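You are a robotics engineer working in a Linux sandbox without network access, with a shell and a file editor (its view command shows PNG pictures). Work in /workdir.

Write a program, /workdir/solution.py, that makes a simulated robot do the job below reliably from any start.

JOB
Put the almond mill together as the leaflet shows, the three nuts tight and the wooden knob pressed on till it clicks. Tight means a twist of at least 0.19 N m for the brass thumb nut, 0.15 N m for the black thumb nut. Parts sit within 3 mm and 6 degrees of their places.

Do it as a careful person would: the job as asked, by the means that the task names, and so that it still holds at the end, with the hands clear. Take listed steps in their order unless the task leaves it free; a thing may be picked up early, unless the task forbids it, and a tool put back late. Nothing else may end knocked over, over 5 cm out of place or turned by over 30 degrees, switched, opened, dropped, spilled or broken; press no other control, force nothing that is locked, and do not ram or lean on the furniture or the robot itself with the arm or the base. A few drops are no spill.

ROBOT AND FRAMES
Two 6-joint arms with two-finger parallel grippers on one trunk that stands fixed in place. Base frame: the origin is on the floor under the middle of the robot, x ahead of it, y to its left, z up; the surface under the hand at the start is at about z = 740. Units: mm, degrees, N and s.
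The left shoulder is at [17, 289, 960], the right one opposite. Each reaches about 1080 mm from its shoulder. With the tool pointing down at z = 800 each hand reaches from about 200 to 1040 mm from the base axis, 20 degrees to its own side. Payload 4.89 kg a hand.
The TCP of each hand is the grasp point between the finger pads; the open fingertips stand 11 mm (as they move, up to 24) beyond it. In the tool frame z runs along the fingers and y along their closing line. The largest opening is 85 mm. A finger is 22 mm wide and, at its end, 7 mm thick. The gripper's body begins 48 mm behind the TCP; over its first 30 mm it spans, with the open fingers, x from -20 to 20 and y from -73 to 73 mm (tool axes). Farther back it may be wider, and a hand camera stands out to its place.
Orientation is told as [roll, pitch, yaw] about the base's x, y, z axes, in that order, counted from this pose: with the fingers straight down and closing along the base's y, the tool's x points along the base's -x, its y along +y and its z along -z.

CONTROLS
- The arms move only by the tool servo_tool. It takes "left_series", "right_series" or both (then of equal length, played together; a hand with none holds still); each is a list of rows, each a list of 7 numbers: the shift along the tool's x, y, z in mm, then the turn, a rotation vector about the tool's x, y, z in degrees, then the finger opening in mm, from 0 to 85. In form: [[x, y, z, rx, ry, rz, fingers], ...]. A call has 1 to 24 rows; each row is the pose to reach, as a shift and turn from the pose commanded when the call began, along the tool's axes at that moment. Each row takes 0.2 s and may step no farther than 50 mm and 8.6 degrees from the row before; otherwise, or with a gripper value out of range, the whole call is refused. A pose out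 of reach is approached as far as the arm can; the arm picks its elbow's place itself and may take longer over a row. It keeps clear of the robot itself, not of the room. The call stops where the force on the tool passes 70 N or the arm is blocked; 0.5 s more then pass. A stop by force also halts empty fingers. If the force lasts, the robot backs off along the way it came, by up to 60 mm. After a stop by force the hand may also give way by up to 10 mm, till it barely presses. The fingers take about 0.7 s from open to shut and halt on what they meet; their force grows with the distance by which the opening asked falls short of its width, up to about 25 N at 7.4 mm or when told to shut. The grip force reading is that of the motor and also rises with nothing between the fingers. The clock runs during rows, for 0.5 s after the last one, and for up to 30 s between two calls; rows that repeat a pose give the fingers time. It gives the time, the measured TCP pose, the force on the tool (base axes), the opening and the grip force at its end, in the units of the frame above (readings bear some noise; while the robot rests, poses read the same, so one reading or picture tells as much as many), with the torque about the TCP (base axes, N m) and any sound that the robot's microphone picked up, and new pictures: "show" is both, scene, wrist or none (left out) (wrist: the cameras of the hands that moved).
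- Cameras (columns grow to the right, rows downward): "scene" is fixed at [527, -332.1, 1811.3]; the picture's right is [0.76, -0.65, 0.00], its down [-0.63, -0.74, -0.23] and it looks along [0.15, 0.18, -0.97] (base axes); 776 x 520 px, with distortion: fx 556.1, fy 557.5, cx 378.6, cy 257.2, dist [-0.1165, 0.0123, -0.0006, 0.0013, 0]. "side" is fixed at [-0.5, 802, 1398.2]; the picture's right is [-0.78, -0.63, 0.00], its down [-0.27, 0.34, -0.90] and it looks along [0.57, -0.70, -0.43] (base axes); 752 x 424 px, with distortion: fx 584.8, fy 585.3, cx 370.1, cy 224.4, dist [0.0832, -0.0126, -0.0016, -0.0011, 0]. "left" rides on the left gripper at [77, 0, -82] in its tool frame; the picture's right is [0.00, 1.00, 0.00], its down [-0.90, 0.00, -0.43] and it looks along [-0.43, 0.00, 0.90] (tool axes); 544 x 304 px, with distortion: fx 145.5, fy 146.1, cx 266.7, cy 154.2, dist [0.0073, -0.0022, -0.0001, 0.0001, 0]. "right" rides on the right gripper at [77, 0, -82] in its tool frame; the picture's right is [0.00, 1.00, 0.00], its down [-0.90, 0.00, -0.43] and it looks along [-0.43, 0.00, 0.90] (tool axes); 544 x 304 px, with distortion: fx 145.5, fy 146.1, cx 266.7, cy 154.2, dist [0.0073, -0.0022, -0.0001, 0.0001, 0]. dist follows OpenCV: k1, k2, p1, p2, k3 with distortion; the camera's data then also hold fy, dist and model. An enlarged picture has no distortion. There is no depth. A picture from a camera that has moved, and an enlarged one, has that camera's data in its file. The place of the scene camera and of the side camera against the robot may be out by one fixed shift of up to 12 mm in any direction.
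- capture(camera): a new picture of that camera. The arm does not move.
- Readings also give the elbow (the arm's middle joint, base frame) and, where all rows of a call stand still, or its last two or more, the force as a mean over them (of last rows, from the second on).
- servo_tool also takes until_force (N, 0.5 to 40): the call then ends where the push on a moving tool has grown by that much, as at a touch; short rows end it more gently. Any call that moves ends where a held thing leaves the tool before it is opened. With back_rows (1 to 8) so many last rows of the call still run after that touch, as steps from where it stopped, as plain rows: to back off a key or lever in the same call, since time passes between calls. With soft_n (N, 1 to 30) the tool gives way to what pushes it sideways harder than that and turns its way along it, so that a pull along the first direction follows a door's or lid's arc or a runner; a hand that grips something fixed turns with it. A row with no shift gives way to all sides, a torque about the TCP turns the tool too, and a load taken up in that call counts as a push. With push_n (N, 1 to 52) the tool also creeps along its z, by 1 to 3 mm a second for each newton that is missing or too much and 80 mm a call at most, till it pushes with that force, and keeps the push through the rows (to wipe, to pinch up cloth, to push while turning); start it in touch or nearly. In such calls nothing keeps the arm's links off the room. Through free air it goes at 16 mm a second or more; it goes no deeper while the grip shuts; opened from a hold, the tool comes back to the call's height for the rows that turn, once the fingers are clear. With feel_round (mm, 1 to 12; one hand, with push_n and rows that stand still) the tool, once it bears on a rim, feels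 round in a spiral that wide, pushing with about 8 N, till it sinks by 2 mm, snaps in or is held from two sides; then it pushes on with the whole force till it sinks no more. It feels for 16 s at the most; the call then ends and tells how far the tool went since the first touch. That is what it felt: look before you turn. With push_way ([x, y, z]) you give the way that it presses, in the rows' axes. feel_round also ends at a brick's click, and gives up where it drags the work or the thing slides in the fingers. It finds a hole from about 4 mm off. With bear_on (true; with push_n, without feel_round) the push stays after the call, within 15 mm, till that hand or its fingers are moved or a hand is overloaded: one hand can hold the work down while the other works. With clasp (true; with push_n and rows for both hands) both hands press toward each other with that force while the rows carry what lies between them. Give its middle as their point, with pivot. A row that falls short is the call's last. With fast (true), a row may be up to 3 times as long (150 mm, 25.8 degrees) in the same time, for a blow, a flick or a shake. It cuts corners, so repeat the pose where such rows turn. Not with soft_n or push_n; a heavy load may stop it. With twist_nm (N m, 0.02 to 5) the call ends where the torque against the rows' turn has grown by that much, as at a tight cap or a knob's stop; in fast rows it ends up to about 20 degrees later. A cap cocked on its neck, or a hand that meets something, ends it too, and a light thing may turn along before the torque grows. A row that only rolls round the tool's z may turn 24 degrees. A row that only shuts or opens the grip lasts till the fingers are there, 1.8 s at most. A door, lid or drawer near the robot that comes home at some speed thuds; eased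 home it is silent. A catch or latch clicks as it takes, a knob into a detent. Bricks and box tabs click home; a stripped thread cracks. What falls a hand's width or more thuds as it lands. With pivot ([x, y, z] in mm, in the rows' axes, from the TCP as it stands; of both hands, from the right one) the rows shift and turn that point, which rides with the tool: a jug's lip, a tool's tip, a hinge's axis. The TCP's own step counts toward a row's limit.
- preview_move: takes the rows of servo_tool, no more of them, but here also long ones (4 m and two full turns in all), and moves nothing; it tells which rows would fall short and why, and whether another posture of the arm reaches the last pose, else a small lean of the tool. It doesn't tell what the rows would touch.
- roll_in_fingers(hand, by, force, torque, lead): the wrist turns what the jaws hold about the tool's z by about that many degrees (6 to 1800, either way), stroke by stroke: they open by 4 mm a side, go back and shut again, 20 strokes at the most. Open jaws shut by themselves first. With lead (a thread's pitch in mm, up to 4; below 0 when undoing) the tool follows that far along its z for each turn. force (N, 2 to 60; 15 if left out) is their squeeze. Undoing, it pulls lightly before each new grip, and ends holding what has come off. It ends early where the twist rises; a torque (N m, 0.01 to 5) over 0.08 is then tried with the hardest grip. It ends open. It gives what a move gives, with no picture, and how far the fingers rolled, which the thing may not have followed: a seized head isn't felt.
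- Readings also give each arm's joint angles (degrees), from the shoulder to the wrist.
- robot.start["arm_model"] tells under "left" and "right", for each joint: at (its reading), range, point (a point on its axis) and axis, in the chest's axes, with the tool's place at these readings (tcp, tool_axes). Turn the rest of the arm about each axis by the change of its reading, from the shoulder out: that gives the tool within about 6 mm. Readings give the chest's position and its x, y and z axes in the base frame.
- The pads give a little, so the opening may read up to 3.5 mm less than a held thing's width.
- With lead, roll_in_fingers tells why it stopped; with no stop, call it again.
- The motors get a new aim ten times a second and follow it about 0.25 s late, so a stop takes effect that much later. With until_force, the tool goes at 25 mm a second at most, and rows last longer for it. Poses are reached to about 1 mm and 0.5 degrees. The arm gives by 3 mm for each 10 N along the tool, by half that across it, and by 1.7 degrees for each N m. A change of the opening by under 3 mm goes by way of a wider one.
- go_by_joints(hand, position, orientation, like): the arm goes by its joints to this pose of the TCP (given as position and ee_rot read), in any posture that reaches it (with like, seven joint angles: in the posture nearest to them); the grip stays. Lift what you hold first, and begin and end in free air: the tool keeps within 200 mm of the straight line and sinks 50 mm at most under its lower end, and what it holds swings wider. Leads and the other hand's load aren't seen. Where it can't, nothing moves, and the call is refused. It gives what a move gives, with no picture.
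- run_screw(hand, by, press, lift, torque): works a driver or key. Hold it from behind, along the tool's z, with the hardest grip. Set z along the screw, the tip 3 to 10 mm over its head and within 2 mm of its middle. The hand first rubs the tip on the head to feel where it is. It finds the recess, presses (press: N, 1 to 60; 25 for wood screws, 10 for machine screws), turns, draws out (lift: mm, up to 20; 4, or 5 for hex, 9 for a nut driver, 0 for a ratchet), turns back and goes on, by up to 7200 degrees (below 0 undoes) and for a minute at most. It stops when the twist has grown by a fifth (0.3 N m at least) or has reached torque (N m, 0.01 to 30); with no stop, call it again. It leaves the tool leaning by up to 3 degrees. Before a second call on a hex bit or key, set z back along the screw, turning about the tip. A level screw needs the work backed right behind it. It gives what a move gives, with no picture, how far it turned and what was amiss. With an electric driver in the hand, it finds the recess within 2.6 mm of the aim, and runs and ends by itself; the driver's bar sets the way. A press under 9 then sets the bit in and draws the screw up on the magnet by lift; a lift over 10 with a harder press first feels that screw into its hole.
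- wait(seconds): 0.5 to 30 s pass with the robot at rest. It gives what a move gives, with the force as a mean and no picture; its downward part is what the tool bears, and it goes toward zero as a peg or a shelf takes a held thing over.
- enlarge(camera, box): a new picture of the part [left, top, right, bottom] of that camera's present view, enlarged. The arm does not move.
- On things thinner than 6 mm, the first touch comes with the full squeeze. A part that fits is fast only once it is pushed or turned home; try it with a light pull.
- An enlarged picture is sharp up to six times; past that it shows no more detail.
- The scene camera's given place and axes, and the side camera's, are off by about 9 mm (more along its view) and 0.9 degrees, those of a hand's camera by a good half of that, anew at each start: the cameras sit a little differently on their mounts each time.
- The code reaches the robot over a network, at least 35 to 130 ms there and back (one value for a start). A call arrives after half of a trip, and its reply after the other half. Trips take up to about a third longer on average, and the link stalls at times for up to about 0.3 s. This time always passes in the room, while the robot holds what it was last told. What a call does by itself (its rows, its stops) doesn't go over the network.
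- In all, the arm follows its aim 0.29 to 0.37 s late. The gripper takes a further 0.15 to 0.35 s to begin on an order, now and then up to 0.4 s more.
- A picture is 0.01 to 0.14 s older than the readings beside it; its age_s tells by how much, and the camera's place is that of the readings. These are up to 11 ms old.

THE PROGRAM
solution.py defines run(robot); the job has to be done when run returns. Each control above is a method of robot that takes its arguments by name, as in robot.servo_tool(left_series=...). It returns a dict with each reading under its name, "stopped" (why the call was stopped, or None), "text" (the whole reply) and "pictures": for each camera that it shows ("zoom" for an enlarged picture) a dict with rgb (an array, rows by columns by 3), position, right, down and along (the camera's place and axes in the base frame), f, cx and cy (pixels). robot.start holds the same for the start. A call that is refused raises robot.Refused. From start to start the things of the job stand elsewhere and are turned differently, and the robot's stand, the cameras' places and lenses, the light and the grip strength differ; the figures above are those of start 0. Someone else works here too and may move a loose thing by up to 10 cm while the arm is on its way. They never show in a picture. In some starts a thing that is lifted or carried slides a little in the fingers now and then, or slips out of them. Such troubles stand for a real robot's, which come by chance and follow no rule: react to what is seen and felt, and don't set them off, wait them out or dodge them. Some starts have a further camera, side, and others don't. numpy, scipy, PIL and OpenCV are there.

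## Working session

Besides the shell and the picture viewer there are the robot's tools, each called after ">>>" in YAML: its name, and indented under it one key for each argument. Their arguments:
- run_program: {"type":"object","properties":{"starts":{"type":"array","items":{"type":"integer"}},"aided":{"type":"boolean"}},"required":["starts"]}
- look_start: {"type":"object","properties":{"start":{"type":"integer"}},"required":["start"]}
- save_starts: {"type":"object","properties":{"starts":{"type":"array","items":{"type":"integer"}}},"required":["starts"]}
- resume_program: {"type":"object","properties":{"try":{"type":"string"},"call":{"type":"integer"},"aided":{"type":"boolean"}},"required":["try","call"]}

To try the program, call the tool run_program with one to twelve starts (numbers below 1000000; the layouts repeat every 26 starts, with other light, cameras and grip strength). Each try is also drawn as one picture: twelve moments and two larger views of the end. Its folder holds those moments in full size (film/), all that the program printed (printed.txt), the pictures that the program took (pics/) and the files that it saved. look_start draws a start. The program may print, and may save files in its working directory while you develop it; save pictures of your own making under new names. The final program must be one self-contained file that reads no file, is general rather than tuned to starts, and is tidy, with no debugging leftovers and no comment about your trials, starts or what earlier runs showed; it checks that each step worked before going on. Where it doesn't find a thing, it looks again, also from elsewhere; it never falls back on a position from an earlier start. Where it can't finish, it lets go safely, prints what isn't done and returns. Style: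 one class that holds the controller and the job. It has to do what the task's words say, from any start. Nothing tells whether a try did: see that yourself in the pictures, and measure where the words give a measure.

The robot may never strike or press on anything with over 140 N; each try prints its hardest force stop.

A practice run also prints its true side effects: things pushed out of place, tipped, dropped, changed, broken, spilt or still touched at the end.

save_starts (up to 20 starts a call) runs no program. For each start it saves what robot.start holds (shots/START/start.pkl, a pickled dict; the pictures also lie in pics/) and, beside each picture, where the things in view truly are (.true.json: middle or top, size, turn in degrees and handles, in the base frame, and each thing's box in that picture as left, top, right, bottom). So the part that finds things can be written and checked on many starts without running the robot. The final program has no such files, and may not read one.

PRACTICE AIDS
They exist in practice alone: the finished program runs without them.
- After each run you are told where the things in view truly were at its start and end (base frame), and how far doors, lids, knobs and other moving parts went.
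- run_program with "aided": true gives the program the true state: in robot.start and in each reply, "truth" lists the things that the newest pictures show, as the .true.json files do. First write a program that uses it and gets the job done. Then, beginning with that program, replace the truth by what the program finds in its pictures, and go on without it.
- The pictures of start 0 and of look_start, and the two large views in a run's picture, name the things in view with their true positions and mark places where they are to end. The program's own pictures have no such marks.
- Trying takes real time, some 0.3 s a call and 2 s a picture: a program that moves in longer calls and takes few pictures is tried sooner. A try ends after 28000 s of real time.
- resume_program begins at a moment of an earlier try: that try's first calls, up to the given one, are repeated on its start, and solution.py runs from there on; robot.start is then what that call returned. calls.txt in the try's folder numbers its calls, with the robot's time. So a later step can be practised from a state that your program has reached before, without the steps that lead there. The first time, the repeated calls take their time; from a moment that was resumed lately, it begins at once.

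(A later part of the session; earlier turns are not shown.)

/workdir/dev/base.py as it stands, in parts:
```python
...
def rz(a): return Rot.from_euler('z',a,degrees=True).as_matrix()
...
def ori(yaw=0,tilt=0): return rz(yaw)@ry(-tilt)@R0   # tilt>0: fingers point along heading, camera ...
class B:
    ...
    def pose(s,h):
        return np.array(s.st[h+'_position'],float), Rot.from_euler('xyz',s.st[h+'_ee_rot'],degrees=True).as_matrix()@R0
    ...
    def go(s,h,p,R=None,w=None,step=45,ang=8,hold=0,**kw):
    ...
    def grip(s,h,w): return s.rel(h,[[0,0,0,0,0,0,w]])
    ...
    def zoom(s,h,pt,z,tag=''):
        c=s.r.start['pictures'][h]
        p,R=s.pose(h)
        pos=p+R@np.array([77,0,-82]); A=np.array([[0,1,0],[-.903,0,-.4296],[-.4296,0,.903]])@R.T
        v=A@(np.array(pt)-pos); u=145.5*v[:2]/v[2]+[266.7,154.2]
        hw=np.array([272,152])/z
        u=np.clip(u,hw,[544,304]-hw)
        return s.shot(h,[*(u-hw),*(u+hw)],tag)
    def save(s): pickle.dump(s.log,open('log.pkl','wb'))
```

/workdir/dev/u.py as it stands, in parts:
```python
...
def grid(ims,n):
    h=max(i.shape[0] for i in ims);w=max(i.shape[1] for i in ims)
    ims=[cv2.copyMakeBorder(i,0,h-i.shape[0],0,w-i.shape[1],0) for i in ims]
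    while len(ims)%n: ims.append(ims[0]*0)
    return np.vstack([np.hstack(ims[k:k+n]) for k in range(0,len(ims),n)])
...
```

```bash
cd /workdir; sed -i "s/return \[l for l in r\['text'\].split('\\\\n') if not l.startswith(('left_','right_','clock','chest'))\]/return [l for l in r['text'].split('\\\\n') if not l.startswith(('left_','right_','clock','chest','left joints','right joints'))]/" dev/base.py; cat > dev/e3.py <<'E'
def run(robot):
    s=B(robot)
    T=robot.start['truth']
    park={'left':[270,290,1060],'right':[270,-290,1060]}
    body=[t for t in T if t['name']=='mill body'][0]; c=np.array([*body['centre'][:2],810.])
    s.go('right',park['right'],ori(0))
    for h in('left','right'):
        sg=1 if h=='left' else -1
        for yaw,tilt,dz,off in ((0,0,250,40),(-70,0,230,40),(-140,0,250,30),(-140,-30,230,0),(60,0,240,50),(0,30,210,200),(-60,40,190,230)):
            R=ori(yaw*sg,tilt); cam=c+[0,0,dz]-rz(yaw*sg)@[off,0,0]
            p=cam-R@[77,0,-82]; 
            if p[2]<950: p[2]=950
            s.go(h,p,R); s.zoom(h,c,2.6,'body')
        s.go(h,[500,sg*200,1050],ori(0)); s.go(h,park[h],ori(0))
    for h,names in (('left',['bronze bush','mill spindle','grinding cone','grinding ring']),('right',['mill hopper','red collar','brass thumb nut','black thumb nut','wooden knob'])):
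        sg=1 if h=='left' else -1; o='right' if h=='left' else 'left'
        Ro=ori(sg*90,65); P=np.array([480,0,1000.])
        s.go(h,[500,sg*300,1050],ori(0))
        s.go(o,P+[0,-sg*190,-20]-Ro@[77,0,-82],Ro)
        for n in names:
            t=[t for t in T if t['name']==n][0]
            x,y,_=t['centre']; top=t['foot_top_z'][1]; D=t['size'][0]
            z=max(767,top+8) if n!='mill spindle' else top-15
            if n=='mill hopper': z=top
            if n=='grinding cone': z=766
            R=ori(0) if h=='left' else ori(60)
            s.go(h,[x,y+0,1040],R,w=min(85,D+20))
            s.go(h,[x,y,top+50],R); s.zoom(h,[x,y,top-5],6 if D<40 else 4,n+' table')
            s.go(h,[x,y,z],R,step=20); s.grip(h,0)
            s.go(h,[x,y,z+30],R,step=15)
            s.go(h,[x,y,1060],R)
            s.zoom(h,s.pose(h)[0]-[0,0,20],5 if D<40 else 2.8,n+' hand')
            Q=P+[0,0,0]
            s.go(h,Q+[0,sg*40,60],ori(-sg*90)); s.go(h,Q,ori(-sg*90))
            s.zoom(o,Q-[0,0,20],6 if D<60 else 4.5,n+' side')
            if n=='mill spindle':
                s.zoom(o,Q-[0,0,0],6,n+' side')
                s.go(h,Q+[0,0,90]); s.zoom(o,Q-[0,0,15],6,n+' side')
                s.go(h,Q+[0,0,90],ori(-sg*45)); s.zoom(o,Q-[0,0,15],6,n+' side')
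            else:
                R2=ori(-sg*90,55); s.go(h,Q+[0,sg*10,0],R2); s.zoom(o,Q+[0,sg*10,0]+R2[:,2]*22,6 if D<60 else 4,n+' under')
                s.go(h,Q+[0,sg*40,60],ori(-sg*90))
            s.go(h,[x,y,1060],R); s.go(h,[x,y,z+30],R); s.go(h,[x,y,z+.5],R,step=10,until_force=5); s.grip(h,min(85,D+20)); s.go(h,[x,y,1040],R)
            s.save()
        s.go(o,park[o],ori(0)); s.go(h,park[h],ori(0))
    s.save()
    print('.'*2000)
E
cat dev/base.py dev/e3.py > solution.py
```

```text
(no output)
```

>>> run_program:
  starts: [0]
  aided: true

```text
start 0: the program ran to its end; ended at 320 s after 214 calls; force stops 0; side effects: none; picture: runs/006_start0/film.png
truly, at the start (base frame, mm): mill body middle [743.0, -94.0, 821.0], turned -24.0 degrees; flour drawer middle [464.0, -58.0, 760.0], turned 51.0 degrees; bronze bush middle [797.0, 253.0, 748.0], turned 73.0 degrees; mill spindle middle [729.0, 118.0, 816.0], turned -83.0 degrees; grinding cone middle [613.0, 177.0, 751.0], turned -108.0 degrees; grinding ring middle [577.0, 51.0, 755.0], turned 11.0 degrees; mill hopper middle [715.0, -263.0, 766.0], turned 157.0 degrees; mill bridge middle [871.0, -442.0, 744.0], turned -18.0 degrees; bronze bush middle [863.0, 212.0, 748.0], turned 158.0 degrees; red collar middle [616.0, -473.0, 746.0], turned -64.0 degrees; mill crank middle [591.0, -291.0, 752.0], turned -138.0 degrees; brass thumb nut middle [663.0, -571.0, 747.0], turned 122.0 degrees; brass thumb nut middle [572.0, -65.0, 747.0], turned 179.0 degrees; black thumb nut middle [540.0, -379.0, 749.0], turned -25.0 degrees; wooden knob middle [677.0, -424.0, 759.0], turned 151.0 degrees; parts block middle [723.0, 167.0, 750.0], turned -83.0 degrees
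truly, at the end (base frame, mm): mill body middle [743.0, -94.0, 821.0], turned -24.0 degrees; flour drawer middle [464.0, -58.0, 760.0], turned 51.0 degrees; bronze bush middle [798.0, 253.0, 748.0], turned 74.0 degrees; mill spindle middle [729.0, 118.0, 816.0], turned -83.0 degrees; grinding cone middle [612.0, 176.0, 751.0], turned -109.0 degrees; grinding ring middle [577.0, 52.0, 755.0], turned 11.0 degrees; mill hopper middle [716.0, -263.0, 766.0], turned 156.0 degrees; mill bridge middle [871.0, -442.0, 744.0], turned -18.0 degrees; bronze bush middle [863.0, 212.0, 748.0], turned 158.0 degrees; red collar middle [617.0, -472.0, 746.0], turned -65.0 degrees; mill crank middle [591.0, -291.0, 752.0], turned -138.0 degrees; brass thumb nut middle [663.0, -571.0, 747.0], turned 122.0 degrees; brass thumb nut middle [572.0, -65.0, 747.0], turned 179.0 degrees; black thumb nut middle [540.0, -380.0, 749.0], turned -25.0 degrees; wooden knob middle [677.0, -423.0, 759.0], turned 150.0 degrees
 [-0.22  0.01 -0.1 ] F [0.2, -0.3, -0.1] w 28.8 
right rel [676.7, -423.4, 786.7] [-0.1, 0.2, 59.9] F [-0.5, 0.1, -0.4] [0.01, -0.01, -0.01] w 48.8 0.0  ['hardest press of base, trunk or arm so far: 68 N', 'stops so far: 9']
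right go [ 677. -424. 1040.] err [0.1 0.1 0.3] [ 0.   0.  -0.1] F [-0.2, -0.5, 0.2] w 48.8 
left go [ 270  290 1060] err [-1.   0.  -0.3] [-0.3 -0.3  0.1] F [-0.3, 0.5, 0.0] w 72.4 
right go [ 270 -290 1060] err [-1.1 -2.7  1.1] [ 0.  -0.3  0.1] F [-0.8, 0.3, -0.8] w 48.8 
................................................................................................................................................................................................................................................................................................................................................................................................................................................................................................................................................................................................................................................................................................................................................................................................................................................................................................................................................................................................................................................................................................................................................................................................................................................................................................................................................................................................................................................................................................................................................................................................................................................................................................................................................................................................................................................................................................................................................................................................................................................................................
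```

```bash
cd /workdir; grep -h "rel" runs/006_start0/printed.txt | cut -c1-200; grep "go" runs/006_start0/printed.txt | awk 'length>115' | cut -c1-250
```

```text
left rel [795.9, 252.3, 767.2] [0.0, 0.0, -0.1] F [0.5, -0.7, 0.3] [0.0, 0.01, 0.0] w 23.3 25.1  []
left rel [796.6, 252.7, 767.5] [0.3, 0.2, -0.1] F [-0.2, 0.0, -0.1] [0.01, 0.01, 0.0] w 44.6 0.1  []
left rel [729.7, 117.8, 873.6] [-0.1, 0.5, 0.0] F [-0.2, 0.8, 0.1] [0.04, -0.02, -0.01] w 9.9 25.2  []
left rel [729.3, 118.9, 874.4] [-0.2, 0.0, -0.1] F [0.3, -0.3, -0.1] [-0.02, -0.03, 0.04] w 38.2 0.0  []
left rel [613.6, 177.9, 766.2] [0.1, 0.2, 0.4] F [0.5, -0.9, -0.4] [0.02, 0.03, -0.01] w 32.3 25.3  []
left rel [613.0, 176.2, 766.5] [0.3, -0.1, -0.3] F [-1.0, -0.1, 0.2] [0.01, 0.01, 0.01] w 51.3 0.1  []
left rel [576.6, 50.8, 778.2] [-0.1, -0.2, 0.2] F [-1.5, -0.2, 0.7] [-0.04, 0.05, 0.03] w 52.2 24.5  []
left rel [576.6, 51.4, 778.6] [0.0, 0.0, 0.1] F [0.2, 0.4, 0.5] [0.0, -0.01, 0.0] w 72.4 0.0  []
right rel [714.3, -263.3, 792.6] [-0.2, 0.0, 60.2] F [0.7, -1.1, -0.2] [-0.01, -0.02, -0.01] w 75.7 25.0  []
right rel [715.4, -263.5, 792.9] [0.1, -0.1, 59.5] F [0.1, 0.6, 0.2] [-0.04, 0.01, -0.04] w 85.4 0.0  []
right rel [615.6, -472.7, 767.4] [-0.2, 0.1, 60.0] F [0.4, 0.6, 0.6] [-0.02, 0.0, -0.02] w 28.7 24.2  []
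right rel [616.4, -472.6, 768.2] [0.0, 0.2, 59.8] F [0.3, -0.9, -0.1] [-0.01, 0.0, -0.01] w 48.9 0.0  []
right rel [638.3, -507.8, 990.6] [-0.1, -0.1, 60.8] F [-0.7, -0.3, 0.6] [0.02, 0.01, -0.01] w 0.0 20.3  ['the right forearm leant on something, up to 16 N', 'hardest press of base, trunk or arm so far
right rel [650.2, -495.4, 994.2] [-0.2, -0.3, 64.0] F [-0.2, -0.3, -0.2] [0.02, 0.02, -0.02] w 46.4 0.0  ['hardest press of base, trunk or arm so far: 68 N', 'stops so far: 8']
right rel [538.9, -378.3, 767.6] [-0.2, -0.3, 60.3] F [0.6, 0.5, -0.1] [0.0, 0.01, 0.02] w 26.1 25.2  ['hardest press of base, trunk or arm so far: 68 N', 'stops so far: 9']
right rel [539.9, -379.9, 767.8] [-0.1, -0.1, 59.9] F [-0.1, -0.6, -0.2] [-0.03, -0.04, 0.01] w 46.1 0.2  ['hardest press of base, trunk or arm so far: 68 N', 'stops so far: 9']
right rel [677.6, -424.4, 786.6] [-0.4, -0.2, 60.4] F [-0.3, -0.5, -0.3] [0.01, 0.0, -0.01] w 28.8 24.5  ['hardest press of base, trunk or arm so far: 68 N', 'stops so far: 9']
right rel [676.7, -423.4, 786.7] [-0.1, 0.2, 59.9] F [-0.5, 0.1, -0.4] [0.01, -0.01, -0.01] w 48.8 0.0  ['hardest press of base, trunk or arm so far: 68 N', 'stops so far: 9']
left go [577.   51.  778.5] err [-0.5  0.4  0. ] [0.  0.  0.1] F [1.1, -0.1, -2.1] w 52.2 stopped in row 4 (left hand): the force on the tool changed by as much as was asked; the commanded pose now lies on the row's line, as far along as the tool got
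right go [ 663. -571. 1040.] err [-30.   63.9   1.2] [0.27 0.07 0.6 ] F [0.2, -0.2, -0.4] w 46.0 stopped in row 3 (right hand): the arm was blocked (forearm on something outside); the commanded pose is now the measured one
right go [ 663. -571.  804.] err [-29.5  74.  228.1] [ 0.04 -0.14  0.7 ] F [0.4, 0.0, 0.2] w 46.0 stopped in row 2 (right hand): the arm was blocked; the commanded pose is now the measured one
right go [ 663. -571.  767.] err [-24.5  63.5 224. ] [ 0.17 -0.1   0.7 ] F [0.2, -1.5, 0.5] w 46.0 stopped in row 4 (right hand): the arm was blocked; the commanded pose is now the measured one
right go [ 663. -571.  797.] err [-21.9  72.5 183.5] [-0.33 -0.39  1.  ] F [-0.2, -0.3, 0.4] w 0.0 stopped in row 3 (right hand): the arm was blocked; the commanded pose is now the measured one
right go [ 663. -571. 1060.] err [-18.6  62.5 -65.4] [-0.29 -0.52  1.2 ] F [-0.2, -0.4, -0.3] w 0.0 stopped in row 3 (right hand): the arm was blocked; the commanded pose is now the measured one
right go [ 663. -571. 1060.] err [-19.2  76.1   2.9] [0.14 0.04 4.  ] F [-0.1, 0.3, -1.2] w 0.0 stopped in row 13 (right hand): the arm was blocked (forearm on something outside); the commanded pose is now the measured one
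right go [ 663. -571.  797.] err [-15.2  65.8 220.6] [0.32 0.17 3.7 ] F [-0.4, 0.1, 0.3] w 0.0 stopped in row 3 (right hand): the arm was blocked; the commanded pose is now the measured one
right go [ 663.  -571.   767.5] err [-12.7  75.5 226.6] [ 0.17 -0.32  4.  ] F [-0.6, -1.1, -0.3] w 0.0 stopped in row 4 (right hand): the arm was blocked (forearm on something outside); the commanded pose is now the measured one
right go [ 663. -571. 1040.] err [-10.9  75.9 -37.9] [ 0.08 -0.27  3.7 ] F [0.2, -0.8, 0.6] w 46.4 stopped in row 2 (right hand): the arm was blocked (forearm on something outside); the commanded pose is now the measured one
```

```bash
cd /workdir/dev; python3 - <<'E'
from u import *
L=pickle.load(open('../runs/006_start0/log.pkl','rb'))
print([(i,l['tag']) for i,l in enumerate(L)])
f=lambda l:(255*(l['pic']['rgb'][...,::-1]/255.)**.75).astype(np.uint8)
cv2.imwrite('a.png',grid([f(l)[:,62:-62] for l in L[14:] if 'brass' not in l['tag'] and 'spindle' not in l['tag']],4))
cv2.imwrite('b.png',grid([f(l) for l in L[14:] if 'spindle' in l['tag']]+[f(L[i]) for i in (0,2,3,5,12,13)],3))
E
```

```text
[(0, 'body'), (1, 'body'), (2, 'body'), (3, 'body'), (4, 'body'), (5, 'body'), (6, 'body'), (7, 'body'), (8, 'body'), (9, 'body'), (10, 'body'), (11, 'body'), (12, 'body'), (13, 'body'), (14, 'bronze bush table'), (15, 'bronze bush hand'), (16, 'bronze bush side'), (17, 'bronze bush under'), (18, 'mill spindle table'), (19, 'mill spindle hand'), (20, 'mill spindle side'), (21, 'mill spindle side'), (22, 'mill spindle side'), (23, 'mill spindle side'), (24, 'grinding cone table'), (25, 'grinding cone hand'), (26, 'grinding cone side'), (27, 'grinding cone under'), (28, 'grinding ring table'), (29, 'grinding ring hand'), (30, 'grinding ring side'), (31, 'grinding ring under'),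 (32, 'mill hopper table'), (33, 'mill hopper hand'), (34, 'mill hopper side'), (35, 'mill hopper under'), (36, 'red collar table'), (37, 'red collar hand'), (38, 'red collar side'), (39, 'red collar under'), (40, 'brass thumb nut table'), (41, 'brass thumb nut hand'), (42, 'brass thumb nut side'), (43, 'brass thumb nut under'), (44, 'black thumb nut table'), (45, 'black thumb nut hand'), (46, 'black thumb nut side'), (47, 'black thumb nut under'), (48, 'wooden knob table'), (49, 'wooden knob hand'), (50, 'wooden knob side'), (51, 'wooden knob under')]
```

View /workdir/dev/a.png

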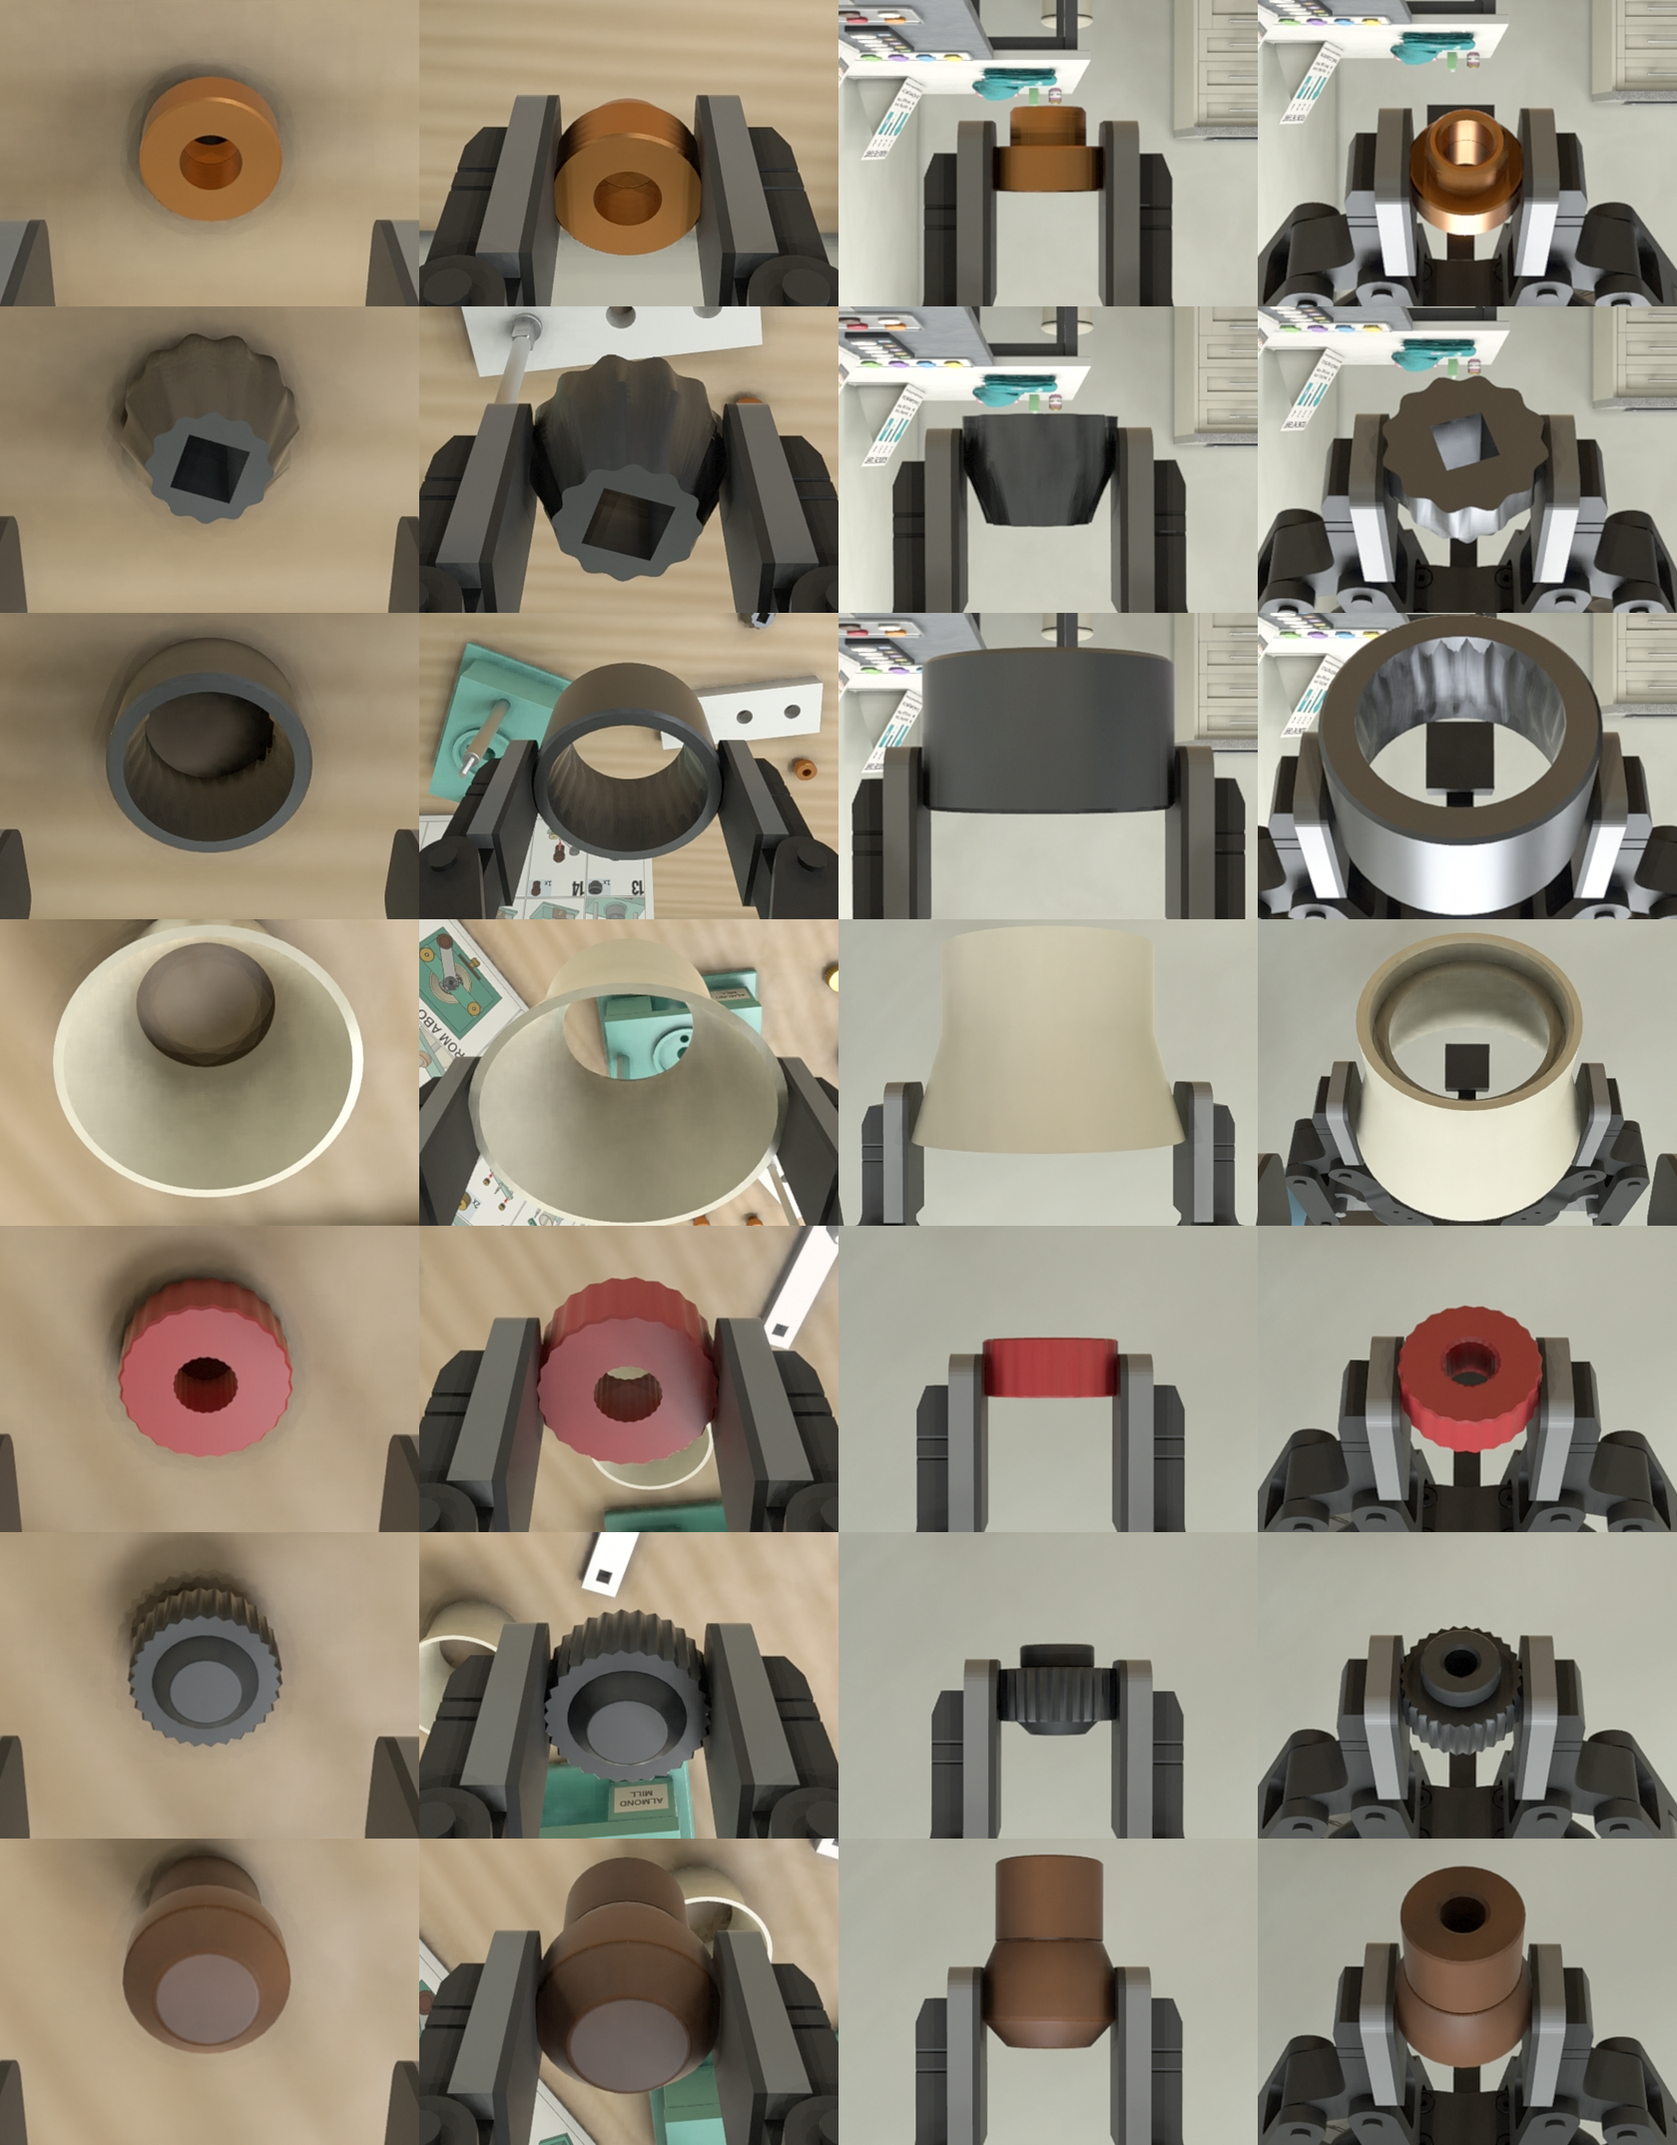

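View /workdir/dev/b.png

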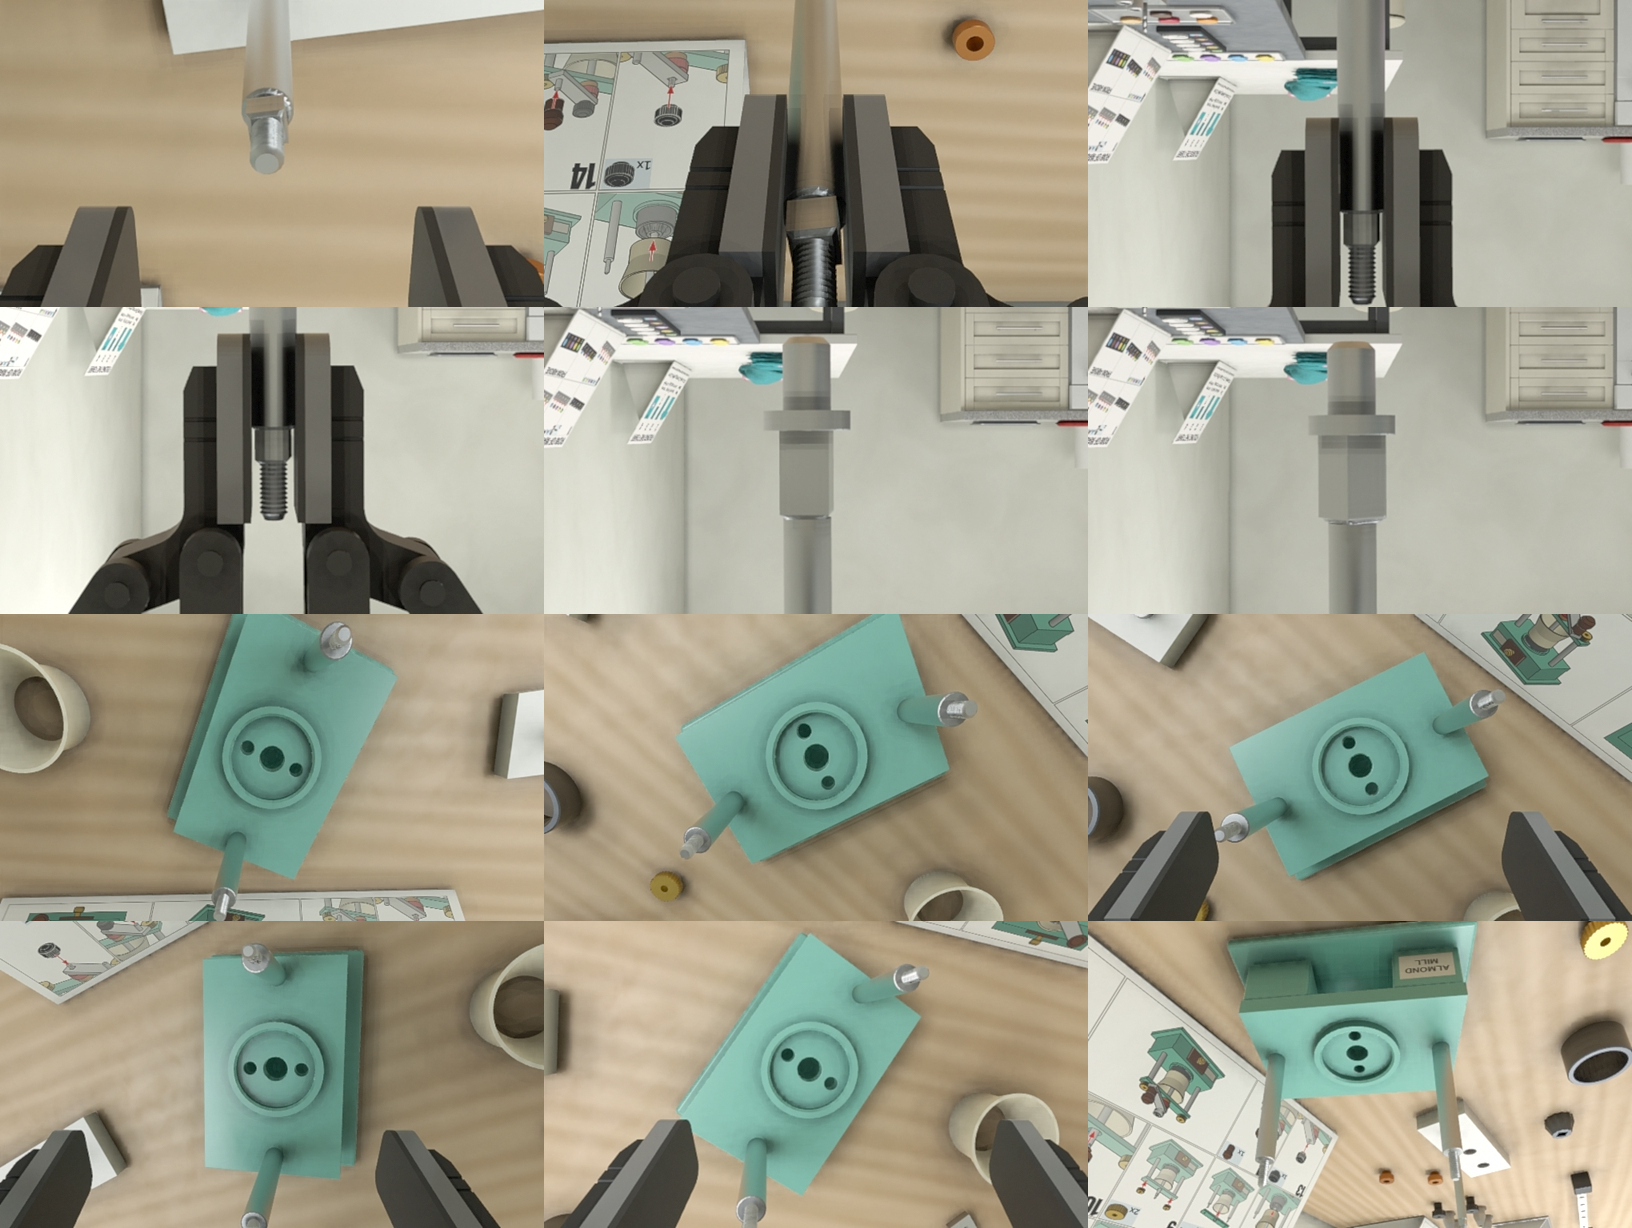

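```bash
cd /workdir/dev; python3 - <<'E'
from u import *
from scipy.spatial.transform import Rotation as Rot
np.set_printoptions(suppress=True,precision=2,linewidth=150)
L=pickle.load(open('../runs/006_start0/log.pkl','rb'))
for h in('left','right'):
    X=[]
    for l in L:
        if l['cam']!=h: continue
        p,R=l['poses'][h];c=l['pic'];A=np.array([c['right'],c['down'],c['along']]).T
        M=np.array([[0,1,0],[-.903,0,-.4296],[-.4296,0,.903]]).T
        X.append([*(R.T@(c['position']-p)),*Rot.from_matrix(R.T@A@M.T).as_rotvec(degrees=True)])
    X=np.array(X);print(h,X.mean(0),X.std(0)); print(X[:8])
for s in range(6):
    st=pickle.load(open(f'../shots/{s}/start.pkl','rb'))
    print([(st['pictures'][h]['position']-st[h+'_position'],st['pictures'][h]['f'],st['pictures'][h]['cx']) for h in('left','right')])
print(L[0]['pic']['f'],L[0]['pic']['cx'],L[0]['pic']['cy'])
E
```

```text
left [ 77.13  -0.24 -81.96   0.04  -0.06  -0.01] [0.55 0.67 0.3  0.05 0.06 0.04]
[[ 77.32   0.5  -81.27   0.08   0.07  -0.02]
 [ 78.01  -0.88 -81.89   0.05  -0.08   0.1 ]
 [ 76.71  -0.8  -81.8   -0.04  -0.1    0.08]
 [ 76.58  -0.76 -82.17   0.    -0.09  -0.03]
 [ 75.9   -0.   -82.56  -0.04   0.03  -0.02]
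 [ 76.2   -0.44 -82.12  -0.13  -0.06   0.01]
 [ 77.36  -0.58 -82.65   0.04  -0.1   -0.02]
 [ 77.66   0.66 -81.64   0.04   0.01  -0.  ]]
right [ 76.58  -0.15 -80.81  -0.01   0.01   0.02] [0.55 0.54 0.25 0.04 0.04 0.04]
[[ 76.78   1.19 -80.43   0.06  -0.04   0.06]
 [ 76.16   0.11 -80.97  -0.04   0.01   0.11]
 [ 76.37  -0.8  -80.93  -0.11  -0.05   0.06]
 [ 76.41  -0.48 -81.34  -0.04   0.03  -0.05]
 [ 77.32  -1.11 -81.03  -0.1   -0.12  -0.02]
 [ 77.28  -0.78 -80.98  -0.07  -0.1   -0.05]
 [ 76.76   0.28 -80.62  -0.03   0.02  -0.02]
 [ 77.2   -0.52 -80.85   0.     0.02   0.03]]
[(array([-77.7,   0.6,  81.8]), 145.5, 266.7), (array([-76.4,   0.8,  80.9]), 145.5, 266.7)]
[(array([-75.8,  -0.6,  81.6]), 145.5, 266.7), (array([-76.8,  -1.3,  80.7]), 145.5, 266.7)]
[(array([-75.9,  -0.4,  82.1]), 145.5, 266.7), (array([-77. ,  -0.9,  80.7]), 145.5, 266.7)]
[(array([-75.6,  -0.2,  81.8]), 145.5, 266.7), (array([-76.8,  -1.3,  81. ]), 145.5, 266.7)]
[(array([-77.3,  -0.3,  81.7]), 145.5, 266.7), (array([-77.8,   0.5,  81.3]), 145.5, 266.7)]
[(array([-76.6,  -0.5,  81.8]), 145.5, 266.7), (array([-77.5,  -0.6,  80.9]), 145.5, 266.7)]
379.5 271.3 264.6
```

```bash
cd /workdir/dev; cat > geo.py <<'E'
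from types import SimpleNamespace as Rec

import cv2
import numpy as np
from scipy.spatial.transform import Rotation

# ---------------------------------------------------------------- poses


def pose(xyz=(0, 0, 0), yaw=0.0, pitch=0.0, roll=0.0):
    """A 4 x 4 pose: turned about x, then y, then z (degrees), then shifted."""
    m = np.eye(4)
    m[:3, :3] = Rotation.from_euler("xyz", [roll, pitch, yaw], degrees=True).as_matrix()
    m[:3, 3] = xyz
    return m


def shift(x=0.0, y=0.0, z=0.0):
    m = np.eye(4)
    m[:3, 3] = x, y, z
    return m


def twist(v):
    """The pose of a shift (mm) and a rotation vector (degrees)."""
    m = shift(*v[:3])
    m[:3, :3] = cv2.Rodrigues(np.radians(np.array(v[3:6], float)))[0]
    return m


def untwist(m):
    return np.r_[m[:3, 3], Rotation.from_matrix(m[:3, :3]).as_rotvec(degrees=True)]


def inv(m):
    out = np.eye(4)
    out[:3, :3] = m[:3, :3].T
    out[:3, 3] = -m[:3, :3].T @ m[:3, 3]
    return out


def apply(m, points):
    return np.asarray(points, float) @ m[:3, :3].T + m[:3, 3]


def unit(v):
    return v / np.maximum(np.linalg.norm(v, axis=-1, keepdims=True), 1e-9)


def wrap(angle, period=360.0):
    return (angle + period / 2) % period - period / 2


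def yaw_of(m):
    return np.degrees(np.arctan2(m[1, 0], m[0, 0]))


# ---------------------------------------------------------------- shapes


def lathe(*profile, at=None):
    """A solid of revolution about z from (radius, height) pairs."""
    r, z = np.array(profile, float).T
    return Rec(r=r, z=z, at=np.eye(4) if at is None else at)


def box(x0, x1, y0, y1, z0, z1, at=None):
    return Rec(r=None, lo=np.array([x0, y0, z0], float), hi=np.array([x1, y1, z1], float),
               at=np.eye(4) if at is None else at)


def within(solid, points, grow=0.0):
    p = (points - solid.at[:3, 3]) @ solid.at[:3, :3]
    if solid.r is None:
        return np.all((p > solid.lo - grow) & (p < solid.hi + grow), axis=-1)
    z = p[..., 2]
    return ((z > solid.z[0] - grow) & (z < solid.z[-1] + grow)
            & (np.hypot(p[..., 0], p[..., 1]) < np.interp(z, solid.z, solid.r) + grow))


def inside(form, points, grow=0.0):
    hit = np.zeros(points.shape[:-1], bool)
    for solid in form.solids:
        hit |= within(solid, points, grow)
    for hole in form.holes:
        hit[hit] &= ~within(hole, points[hit], -grow)
    return hit


def solid_edges(solid, step):
    """Points and tangents along the rims of a lathe or the twelve edges of a box."""
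    runs = []
    if solid.r is None:
        for a in range(3):
            b, c = (a + 1) % 3, (a + 2) % 3
            n = int(np.clip((solid.hi[a] - solid.lo[a]) / step, 5, 40))
            for u in (solid.lo[b], solid.hi[b]):
                for v in (solid.lo[c], solid.hi[c]):
                    p = np.empty((n, 3))
                    p[:, a] = solid.lo[a] + (solid.hi[a] - solid.lo[a]) * (np.arange(n) + 1) / (n + 1)
                    p[:, b], p[:, c] = u, v
                    runs.append((p, np.tile(np.eye(3)[a], (n, 1))))
    else:
        for r, z in zip(solid.r, solid.z):
            a = np.linspace(0, 2 * np.pi, int(np.clip(2 * np.pi * r / step, 20, 72)), endpoint=False)
            runs.append((np.c_[r * np.cos(a), r * np.sin(a), z + 0 * a], np.c_[-np.sin(a), np.cos(a), 0 * a]))
    return [(apply(solid.at, p), t @ solid.at[:3, :3].T) for p, t in runs]


def shape(solids, holes=(), step=1.5):
    """Solids less holes, with the creases of their surface sampled for fitting to pictures."""
    form = Rec(solids=list(solids), holes=list(holes), step=step)
    runs = [run for s in form.solids + form.holes for run in solid_edges(s, step)]
    p, t = (np.vstack(v) for v in zip(*runs))
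    u = unit(np.cross(t, np.where(abs(t[:, 2:]) > 0.9, [1, 0, 0], [0, 0, 1])))
    a = (np.arange(24) + 0.5) * np.pi / 12
    ways = np.cos(a)[:, None, None] * u + np.sin(a)[:, None, None] * np.cross(t, u)
    free = ~inside(form, p + 0.3 * ways)
    share = free.mean(0)
    keep = (share > 0.1) & (share < 0.9) & (abs(share - 0.5) > 0.06)
    form.group = np.concatenate([np.full(len(r[0]), i) for i, r in enumerate(runs)])[keep]
    form.points, form.tangents = p[keep], t[keep]
    form.outward = unit((ways * free[..., None]).sum(0))[keep]
    form.lo, form.hi = p[keep].min(0), p[keep].max(0)
    return form


def outlines(form, eye):
    """Points, tangents and normals along the flanks of the lathes as seen from eye."""
    found = []
    for s in form.solids:
        if s.r is None:
            continue
        e = apply(inv(s.at), eye)
        for r0, r1, z0, z1 in zip(s.r, s.r[1:], s.z, s.z[1:]):
            slope = (r1 - r0) / (z1 - z0)
            c = (r0 + slope * (e[2] - z0)) / max(np.hypot(e[0], e[1]), 1e-6)
            if abs(c) > 0.95 or z1 - z0 < 2:
                continue
            n = int(np.clip((z1 - z0) / form.step, 2, 30))
            k = (np.arange(n)[:, None] + 0.5) / n
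            for a in np.arctan2(e[1], e[0]) + np.array([-1, 1]) * np.arccos(c):
                d = np.array([np.cos(a), np.sin(a), 0])
                start, along = r0 * d + [0, 0, z0], (r1 - r0) * d + [0, 0, z1 - z0]
                found.append((apply(s.at, start + k * along),
                              np.tile(s.at[:3, :3] @ unit(along), (n, 1)),
                              np.tile(s.at[:3, :3] @ unit(d - [0, 0, slope]), (n, 1))))
    return found


RAY = np.cumsum(np.linspace(0.4, 5, 80))[:, None, None]


def seen_edges(form, eye, covers=()):
    """The edge samples that show from eye; covers are (shape, pose, margin) in the shape's frame."""
    p, t, out = (np.vstack(v) for v in zip((form.points, form.tangents, form.outward), *outlines(form, eye)))
    rays = p + 0.2 * out + RAY * unit(eye - p)
    keep = ~inside(form, rays).any(0)
    for other, at, margin in covers:
        keep[keep] = ~inside(other, apply(inv(at), rays[:, keep]), margin).any(0)
    seen_edges.group = np.r_[form.group, np.full(len(p) - len(form.group), -1)][keep]
    return p[keep], t[keep]


# ---------------------------------------------------------------- pictures


def project(view, points):
    """Pixels of points that are given in the camera's frame."""
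    return view.f * points[..., :2] / np.maximum(points[..., 2:], 1.0) + view.centre


def sample(image, pixels):
    flat = pixels.reshape(pixels.shape[0], -1, 2).astype(np.float32)
    got = cv2.remap(image, flat, None, cv2.INTER_LINEAR, borderMode=cv2.BORDER_REPLICATE)
    return got.reshape(pixels.shape[:-1] + image.shape[2:])


def make_view(picture):
    camera = np.eye(4)
    axes = np.array([picture["right"], picture["down"], picture["along"]], float).T
    camera[:3, :3] = Rotation.from_matrix(axes).as_matrix()
    camera[:3, 3] = picture["position"]
    rgb = np.asarray(picture["rgb"], np.float32)
    return Rec(rgb=rgb, tone=cv2.GaussianBlur(16 * np.sqrt(rgb + 12), (0, 0), 0.8), given=camera, camera=camera,
               f=float(picture["f"]), centre=np.array([picture["cx"], picture["cy"]], float),
               size=np.array(rgb.shape[1::-1]))


def edge_profiles(view, form, seen_at, covers, reach):
    """For each visible edge sample: the picture's contrast along its normal, within reach pixels."""
    p, t = seen_edges(form, inv(seen_at)[:3, 3], covers)
    uv = project(view, apply(seen_at, p))
    along = project(view, apply(seen_at, p + 0.1 * t)) - uv
    scale = 0.1 * view.f / np.maximum(apply(seen_at, p)[:, 2], 1)
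    keep = np.all((uv > 3) & (uv < view.size - 4), axis=1) & (np.linalg.norm(along, axis=1) > 0.25 * scale)
    p, uv, along = p[keep], uv[keep], unit(along[keep])
    normal = along[:, ::-1] * [-1, 1]
    offsets = np.arange(-int(2 * reach) - 2, int(2 * reach) + 3) * 0.5
    if not len(p):
        return Rec(points=p, uv=uv, normal=normal, offsets=offsets[2:-2], contrast=np.zeros((0, len(offsets) - 4)), group=p[:,0])
    line = uv[:, None] + offsets[:, None] * normal[:, None]
    tone = sum(sample(view.tone, line + k * along[:, None]) for k in (-1.5, 0, 1.5)) / 3
    contrast = np.linalg.norm(tone[:, 4:] - tone[:, :-4], axis=-1)
    return Rec(points=p, uv=uv, normal=normal, offsets=offsets[2:-2], contrast=contrast, group=seen_edges.group[keep])


def nearest_edges(profile, spread):
    """Offset and weight of the likeliest edge on each normal."""
    c, o = profile.contrast, profile.offsets
    peak = (c[:, 1:-1] >= c[:, :-2]) & (c[:, 1:-1] > c[:, 2:]) & (c[:, 1:-1] > 3.5)
    merit = peak * c[:, 1:-1] / (c[:, 1:-1] + 25) * np.exp(-0.5 * (o[1:-1] / spread) ** 2)
    k = merit.argmax(1) + 1
    i = np.arange(len(c))
    a, b, d = c[i, k - 1], c[i, k], c[i, k + 1]
    offset = o[k] + 0.25 * (a - d) / np.minimum(a - 2 * b + d, -1e-6)
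    return np.clip(offset, o[0], o[-1]), peak[i, k - 1] * b / (b + 12)


def normal_shifts(views, profiles, seen_at, x):
    return np.concatenate([((project(v, apply(m, e.points)) - e.uv) * e.normal).sum(1)
                           for v, e, m in zip(views, profiles, seen_at(x))])


def slopes(views, profiles, seen_at, x):
    return np.column_stack([normal_shifts(views, profiles, seen_at, x + 0.01 * d) / 0.01 for d in np.eye(len(x))])


def refine(views, form, seen_at, x, sigma, covers=None, reaches=(6, 4, 2.5, 2, 2)):
    """Fits x so that the shape's edges meet the pictures'; seen_at(x) is its pose in each camera."""
    x, sigma = np.array(x, float), np.array(sigma, float)
    covers = covers or [()] * len(views)
    for reach in reaches:
        profiles = [edge_profiles(v, form, m, c, reach + 1) for v, m, c in zip(views, seen_at(x), covers)]
        offset, weight = (np.concatenate(v) for v in zip(*(nearest_edges(e, reach * 0.6) for e in profiles)))
        if weight.sum() < 8:
            return Rec(x=x, support=0.0, count=len(weight), doubt=sigma)
        jac = slopes(views, profiles, seen_at, x)
        step = np.zeros(len(x))
        for _ in range(8):
            miss = offset - jac @ step
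            w = 0.25 * weight / (1 + (miss / (0.3 * reach)) ** 2) ** 2
            normal = jac.T @ (w[:, None] * jac) + np.diag(sigma ** -2)
            step = np.linalg.solve(normal, jac.T @ (w * offset) - x / sigma ** 2)
        x = x + step
    met = (weight > 0.3) & (abs(offset - jac @ step) < 1.2)
    return Rec(x=x, support=met.mean(), count=len(met), doubt=np.sqrt(np.diag(np.linalg.inv(normal))))


def search(view, form, seen_at, steps, covers=()):
    """The row of steps (small changes of x from zero) that best lays the edges on the picture's."""
    zero = np.zeros(steps.shape[1])
    probe = edge_profiles(view, form, seen_at(zero)[0], covers, 1)
    if len(probe.points) < 8:
        return zero, 0.0
    moves = steps @ slopes([view], [probe], seen_at, zero).T
    e = edge_profiles(view, form, seen_at(zero)[0], covers, abs(moves).max() + 2)
    merit = cv2.GaussianBlur(e.contrast / (e.contrast + 15), (9, 1), 2)
    merit -= 0.7 * cv2.blur(merit, (33, 1))
    index = np.rint((moves - e.offsets[0]) * 2).astype(int)
    score = merit[np.arange(len(merit)), index].mean(1)
    return steps[score.argmax()], score.max()


def lattice(*axes):
    return np.stack(np.meshgrid(*axes, indexing="ij"), -1).reshape(-1, len(axes))
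E
cat > shapes0.py <<'E'
from geo import *
POST=62
S=dict(
body=shape([box(-85,85,-60,60,0,6),box(-74,-28,-44,50,6,44),box(28,74,-44,50,6,44),box(-28,28,42,50,6,44),box(-75,75,-45,51,44,54),lathe((30.5,54),(30.5,59))]
   +[lathe((7,54),(7,145),at=shift(s*POST)) for s in(-1,1)]+[lathe((3,145),(3,163),at=shift(s*POST)) for s in(-1,1)],
   [lathe((26.3,54),(26.3,60)),lathe((8.3,44),(8.3,55))]+[lathe((4.5,43),(4.5,55),at=shift(0,s*17)) for s in(-1,1)],step=3),
bush=shape([lathe((8,0),(8,7.5)),lathe((12,7.5),(12,17))],[lathe((5.3,-1),(5.3,17))]),
cone=shape([lathe((15.5,0),(15.5,5),(10,22))],[box(-5.5,5.5,-5.5,5.5,0,22)]),
ring=shape([lathe((26,0),(26,30))],[lathe((18.5,0),(21.3,30))]),
hopper=shape([lathe((29.5,0),(29.5,28),(38.5,53))],[lathe((26.5,0),(26.5,8)),lathe((21,8),(36,53))],step=2.5),
collar=shape([lathe((14.3,0),(14.3,12))],[lathe((5.3,0),(5.3,12))]),
black=shape([lathe((7.5,0),(7.5,5)),lathe((12.7,5),(12.7,16)),lathe((9,16),(6,19))],[lathe((3,0),(3,12))]),
knob=shape([lathe((11,0),(11,17),(14.5,32),(8.5,39))],[lathe((4.5,0),(4.5,16))]),
)
E
cat > cal0.py <<'E'
from u import *; from shapes0 import *
np.set_printoptions(suppress=True,precision=2,linewidth=150)
L=pickle.load(open('../runs/006_start0/log.pkl','rb'))
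NOM=np.eye(4);NOM[:3,:3]=Rotation.from_matrix(np.array([[0,1,0],[-.903,0,-.4296],[-.4296,0,.903]]).T).as_matrix();NOM[:3,3]=77,0,-82
def view(l):
    v=make_view(l['pic']);p,R=l['poses'][l['cam']];T=np.eye(4);T[:3,:3]=R;T[:3,3]=p;v.tool=T;v.hand=l['cam'];return v
def draw(v,form,m,covers=(),sc=2):
    im=cv2.resize(v.rgb[...,::-1].astype(np.uint8),None,fx=sc,fy=sc,interpolation=cv2.INTER_CUBIC)
    p,t=seen_edges(form,inv(m)[:3,3],covers)
    for q in project(v,apply(m,p)): cv2.circle(im,tuple(np.int32(np.clip(((q+.5)*sc-.5)*16,-1e6,1e6))),14,(0,0,255),-1,cv2.LINE_AA,4)
    return im
if __name__=='__main__':
    B0=pose((743,-94,740),-24)
    ims=[]
    for i in (0,2,5,13):
        v=view(L[i]);m0=inv(v.camera)@B0
        f=lambda x:[shift(x[0],x[1])@m0]
        x,sc=search(v,S['body'],f,lattice(np.arange(-10,10,.5),np.arange(-10,10,.5)))
        m1=f(x)[0];g=lambda x:[m1@twist(x)]
        r=refine([v],S['body'],g,np.zeros(6),[5,5,5,1,1,1]);print(x,sc,r)
        ims.append(draw(v,S['body'],g(r.x)[0],sc=1.6))
    cv2.imwrite('a.png',grid(ims,2))
E
time python3 cal0.py
```

```text
[-1.  -1.5] 0.19794379 namespace(x=array([-0.64, -0.81,  2.5 , -0.26,  0.28,  0.41]), support=np.float64(0.49209486166007904), count=506, doubt=array([0.55, 0.27, 0.89, 0.16, 0.3 , 0.16]))
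[-3.  -1.5] 0.17302231 namespace(x=array([-0.11, -0.72, -3.17,  0.07, -0.01, -0.55]), support=np.float64(0.5111111111111111), count=585, doubt=array([0.45, 0.28, 0.7 , 0.14, 0.27, 0.17]))
[ 1.5 -2.5] 0.22448133 namespace(x=array([-0.05, -0.06,  1.7 , -0.35,  0.4 ,  0.14]), support=np.float64(0.5813492063492064), count=504, doubt=array([0.29, 0.24, 0.79, 0.16, 0.21, 0.16]))
[-0.5 -5. ] 0.21161196 namespace(x=array([ 1.23, -3.82,  5.09,  0.73, -0.46, -0.34]), support=np.float64(0.643603133159269), count=766, doubt=array([0.29, 0.43, 0.39, 0.25, 0.19, 0.34]))
real	0m2.830s
user	0m3.151s
sys	0m0.179s
```

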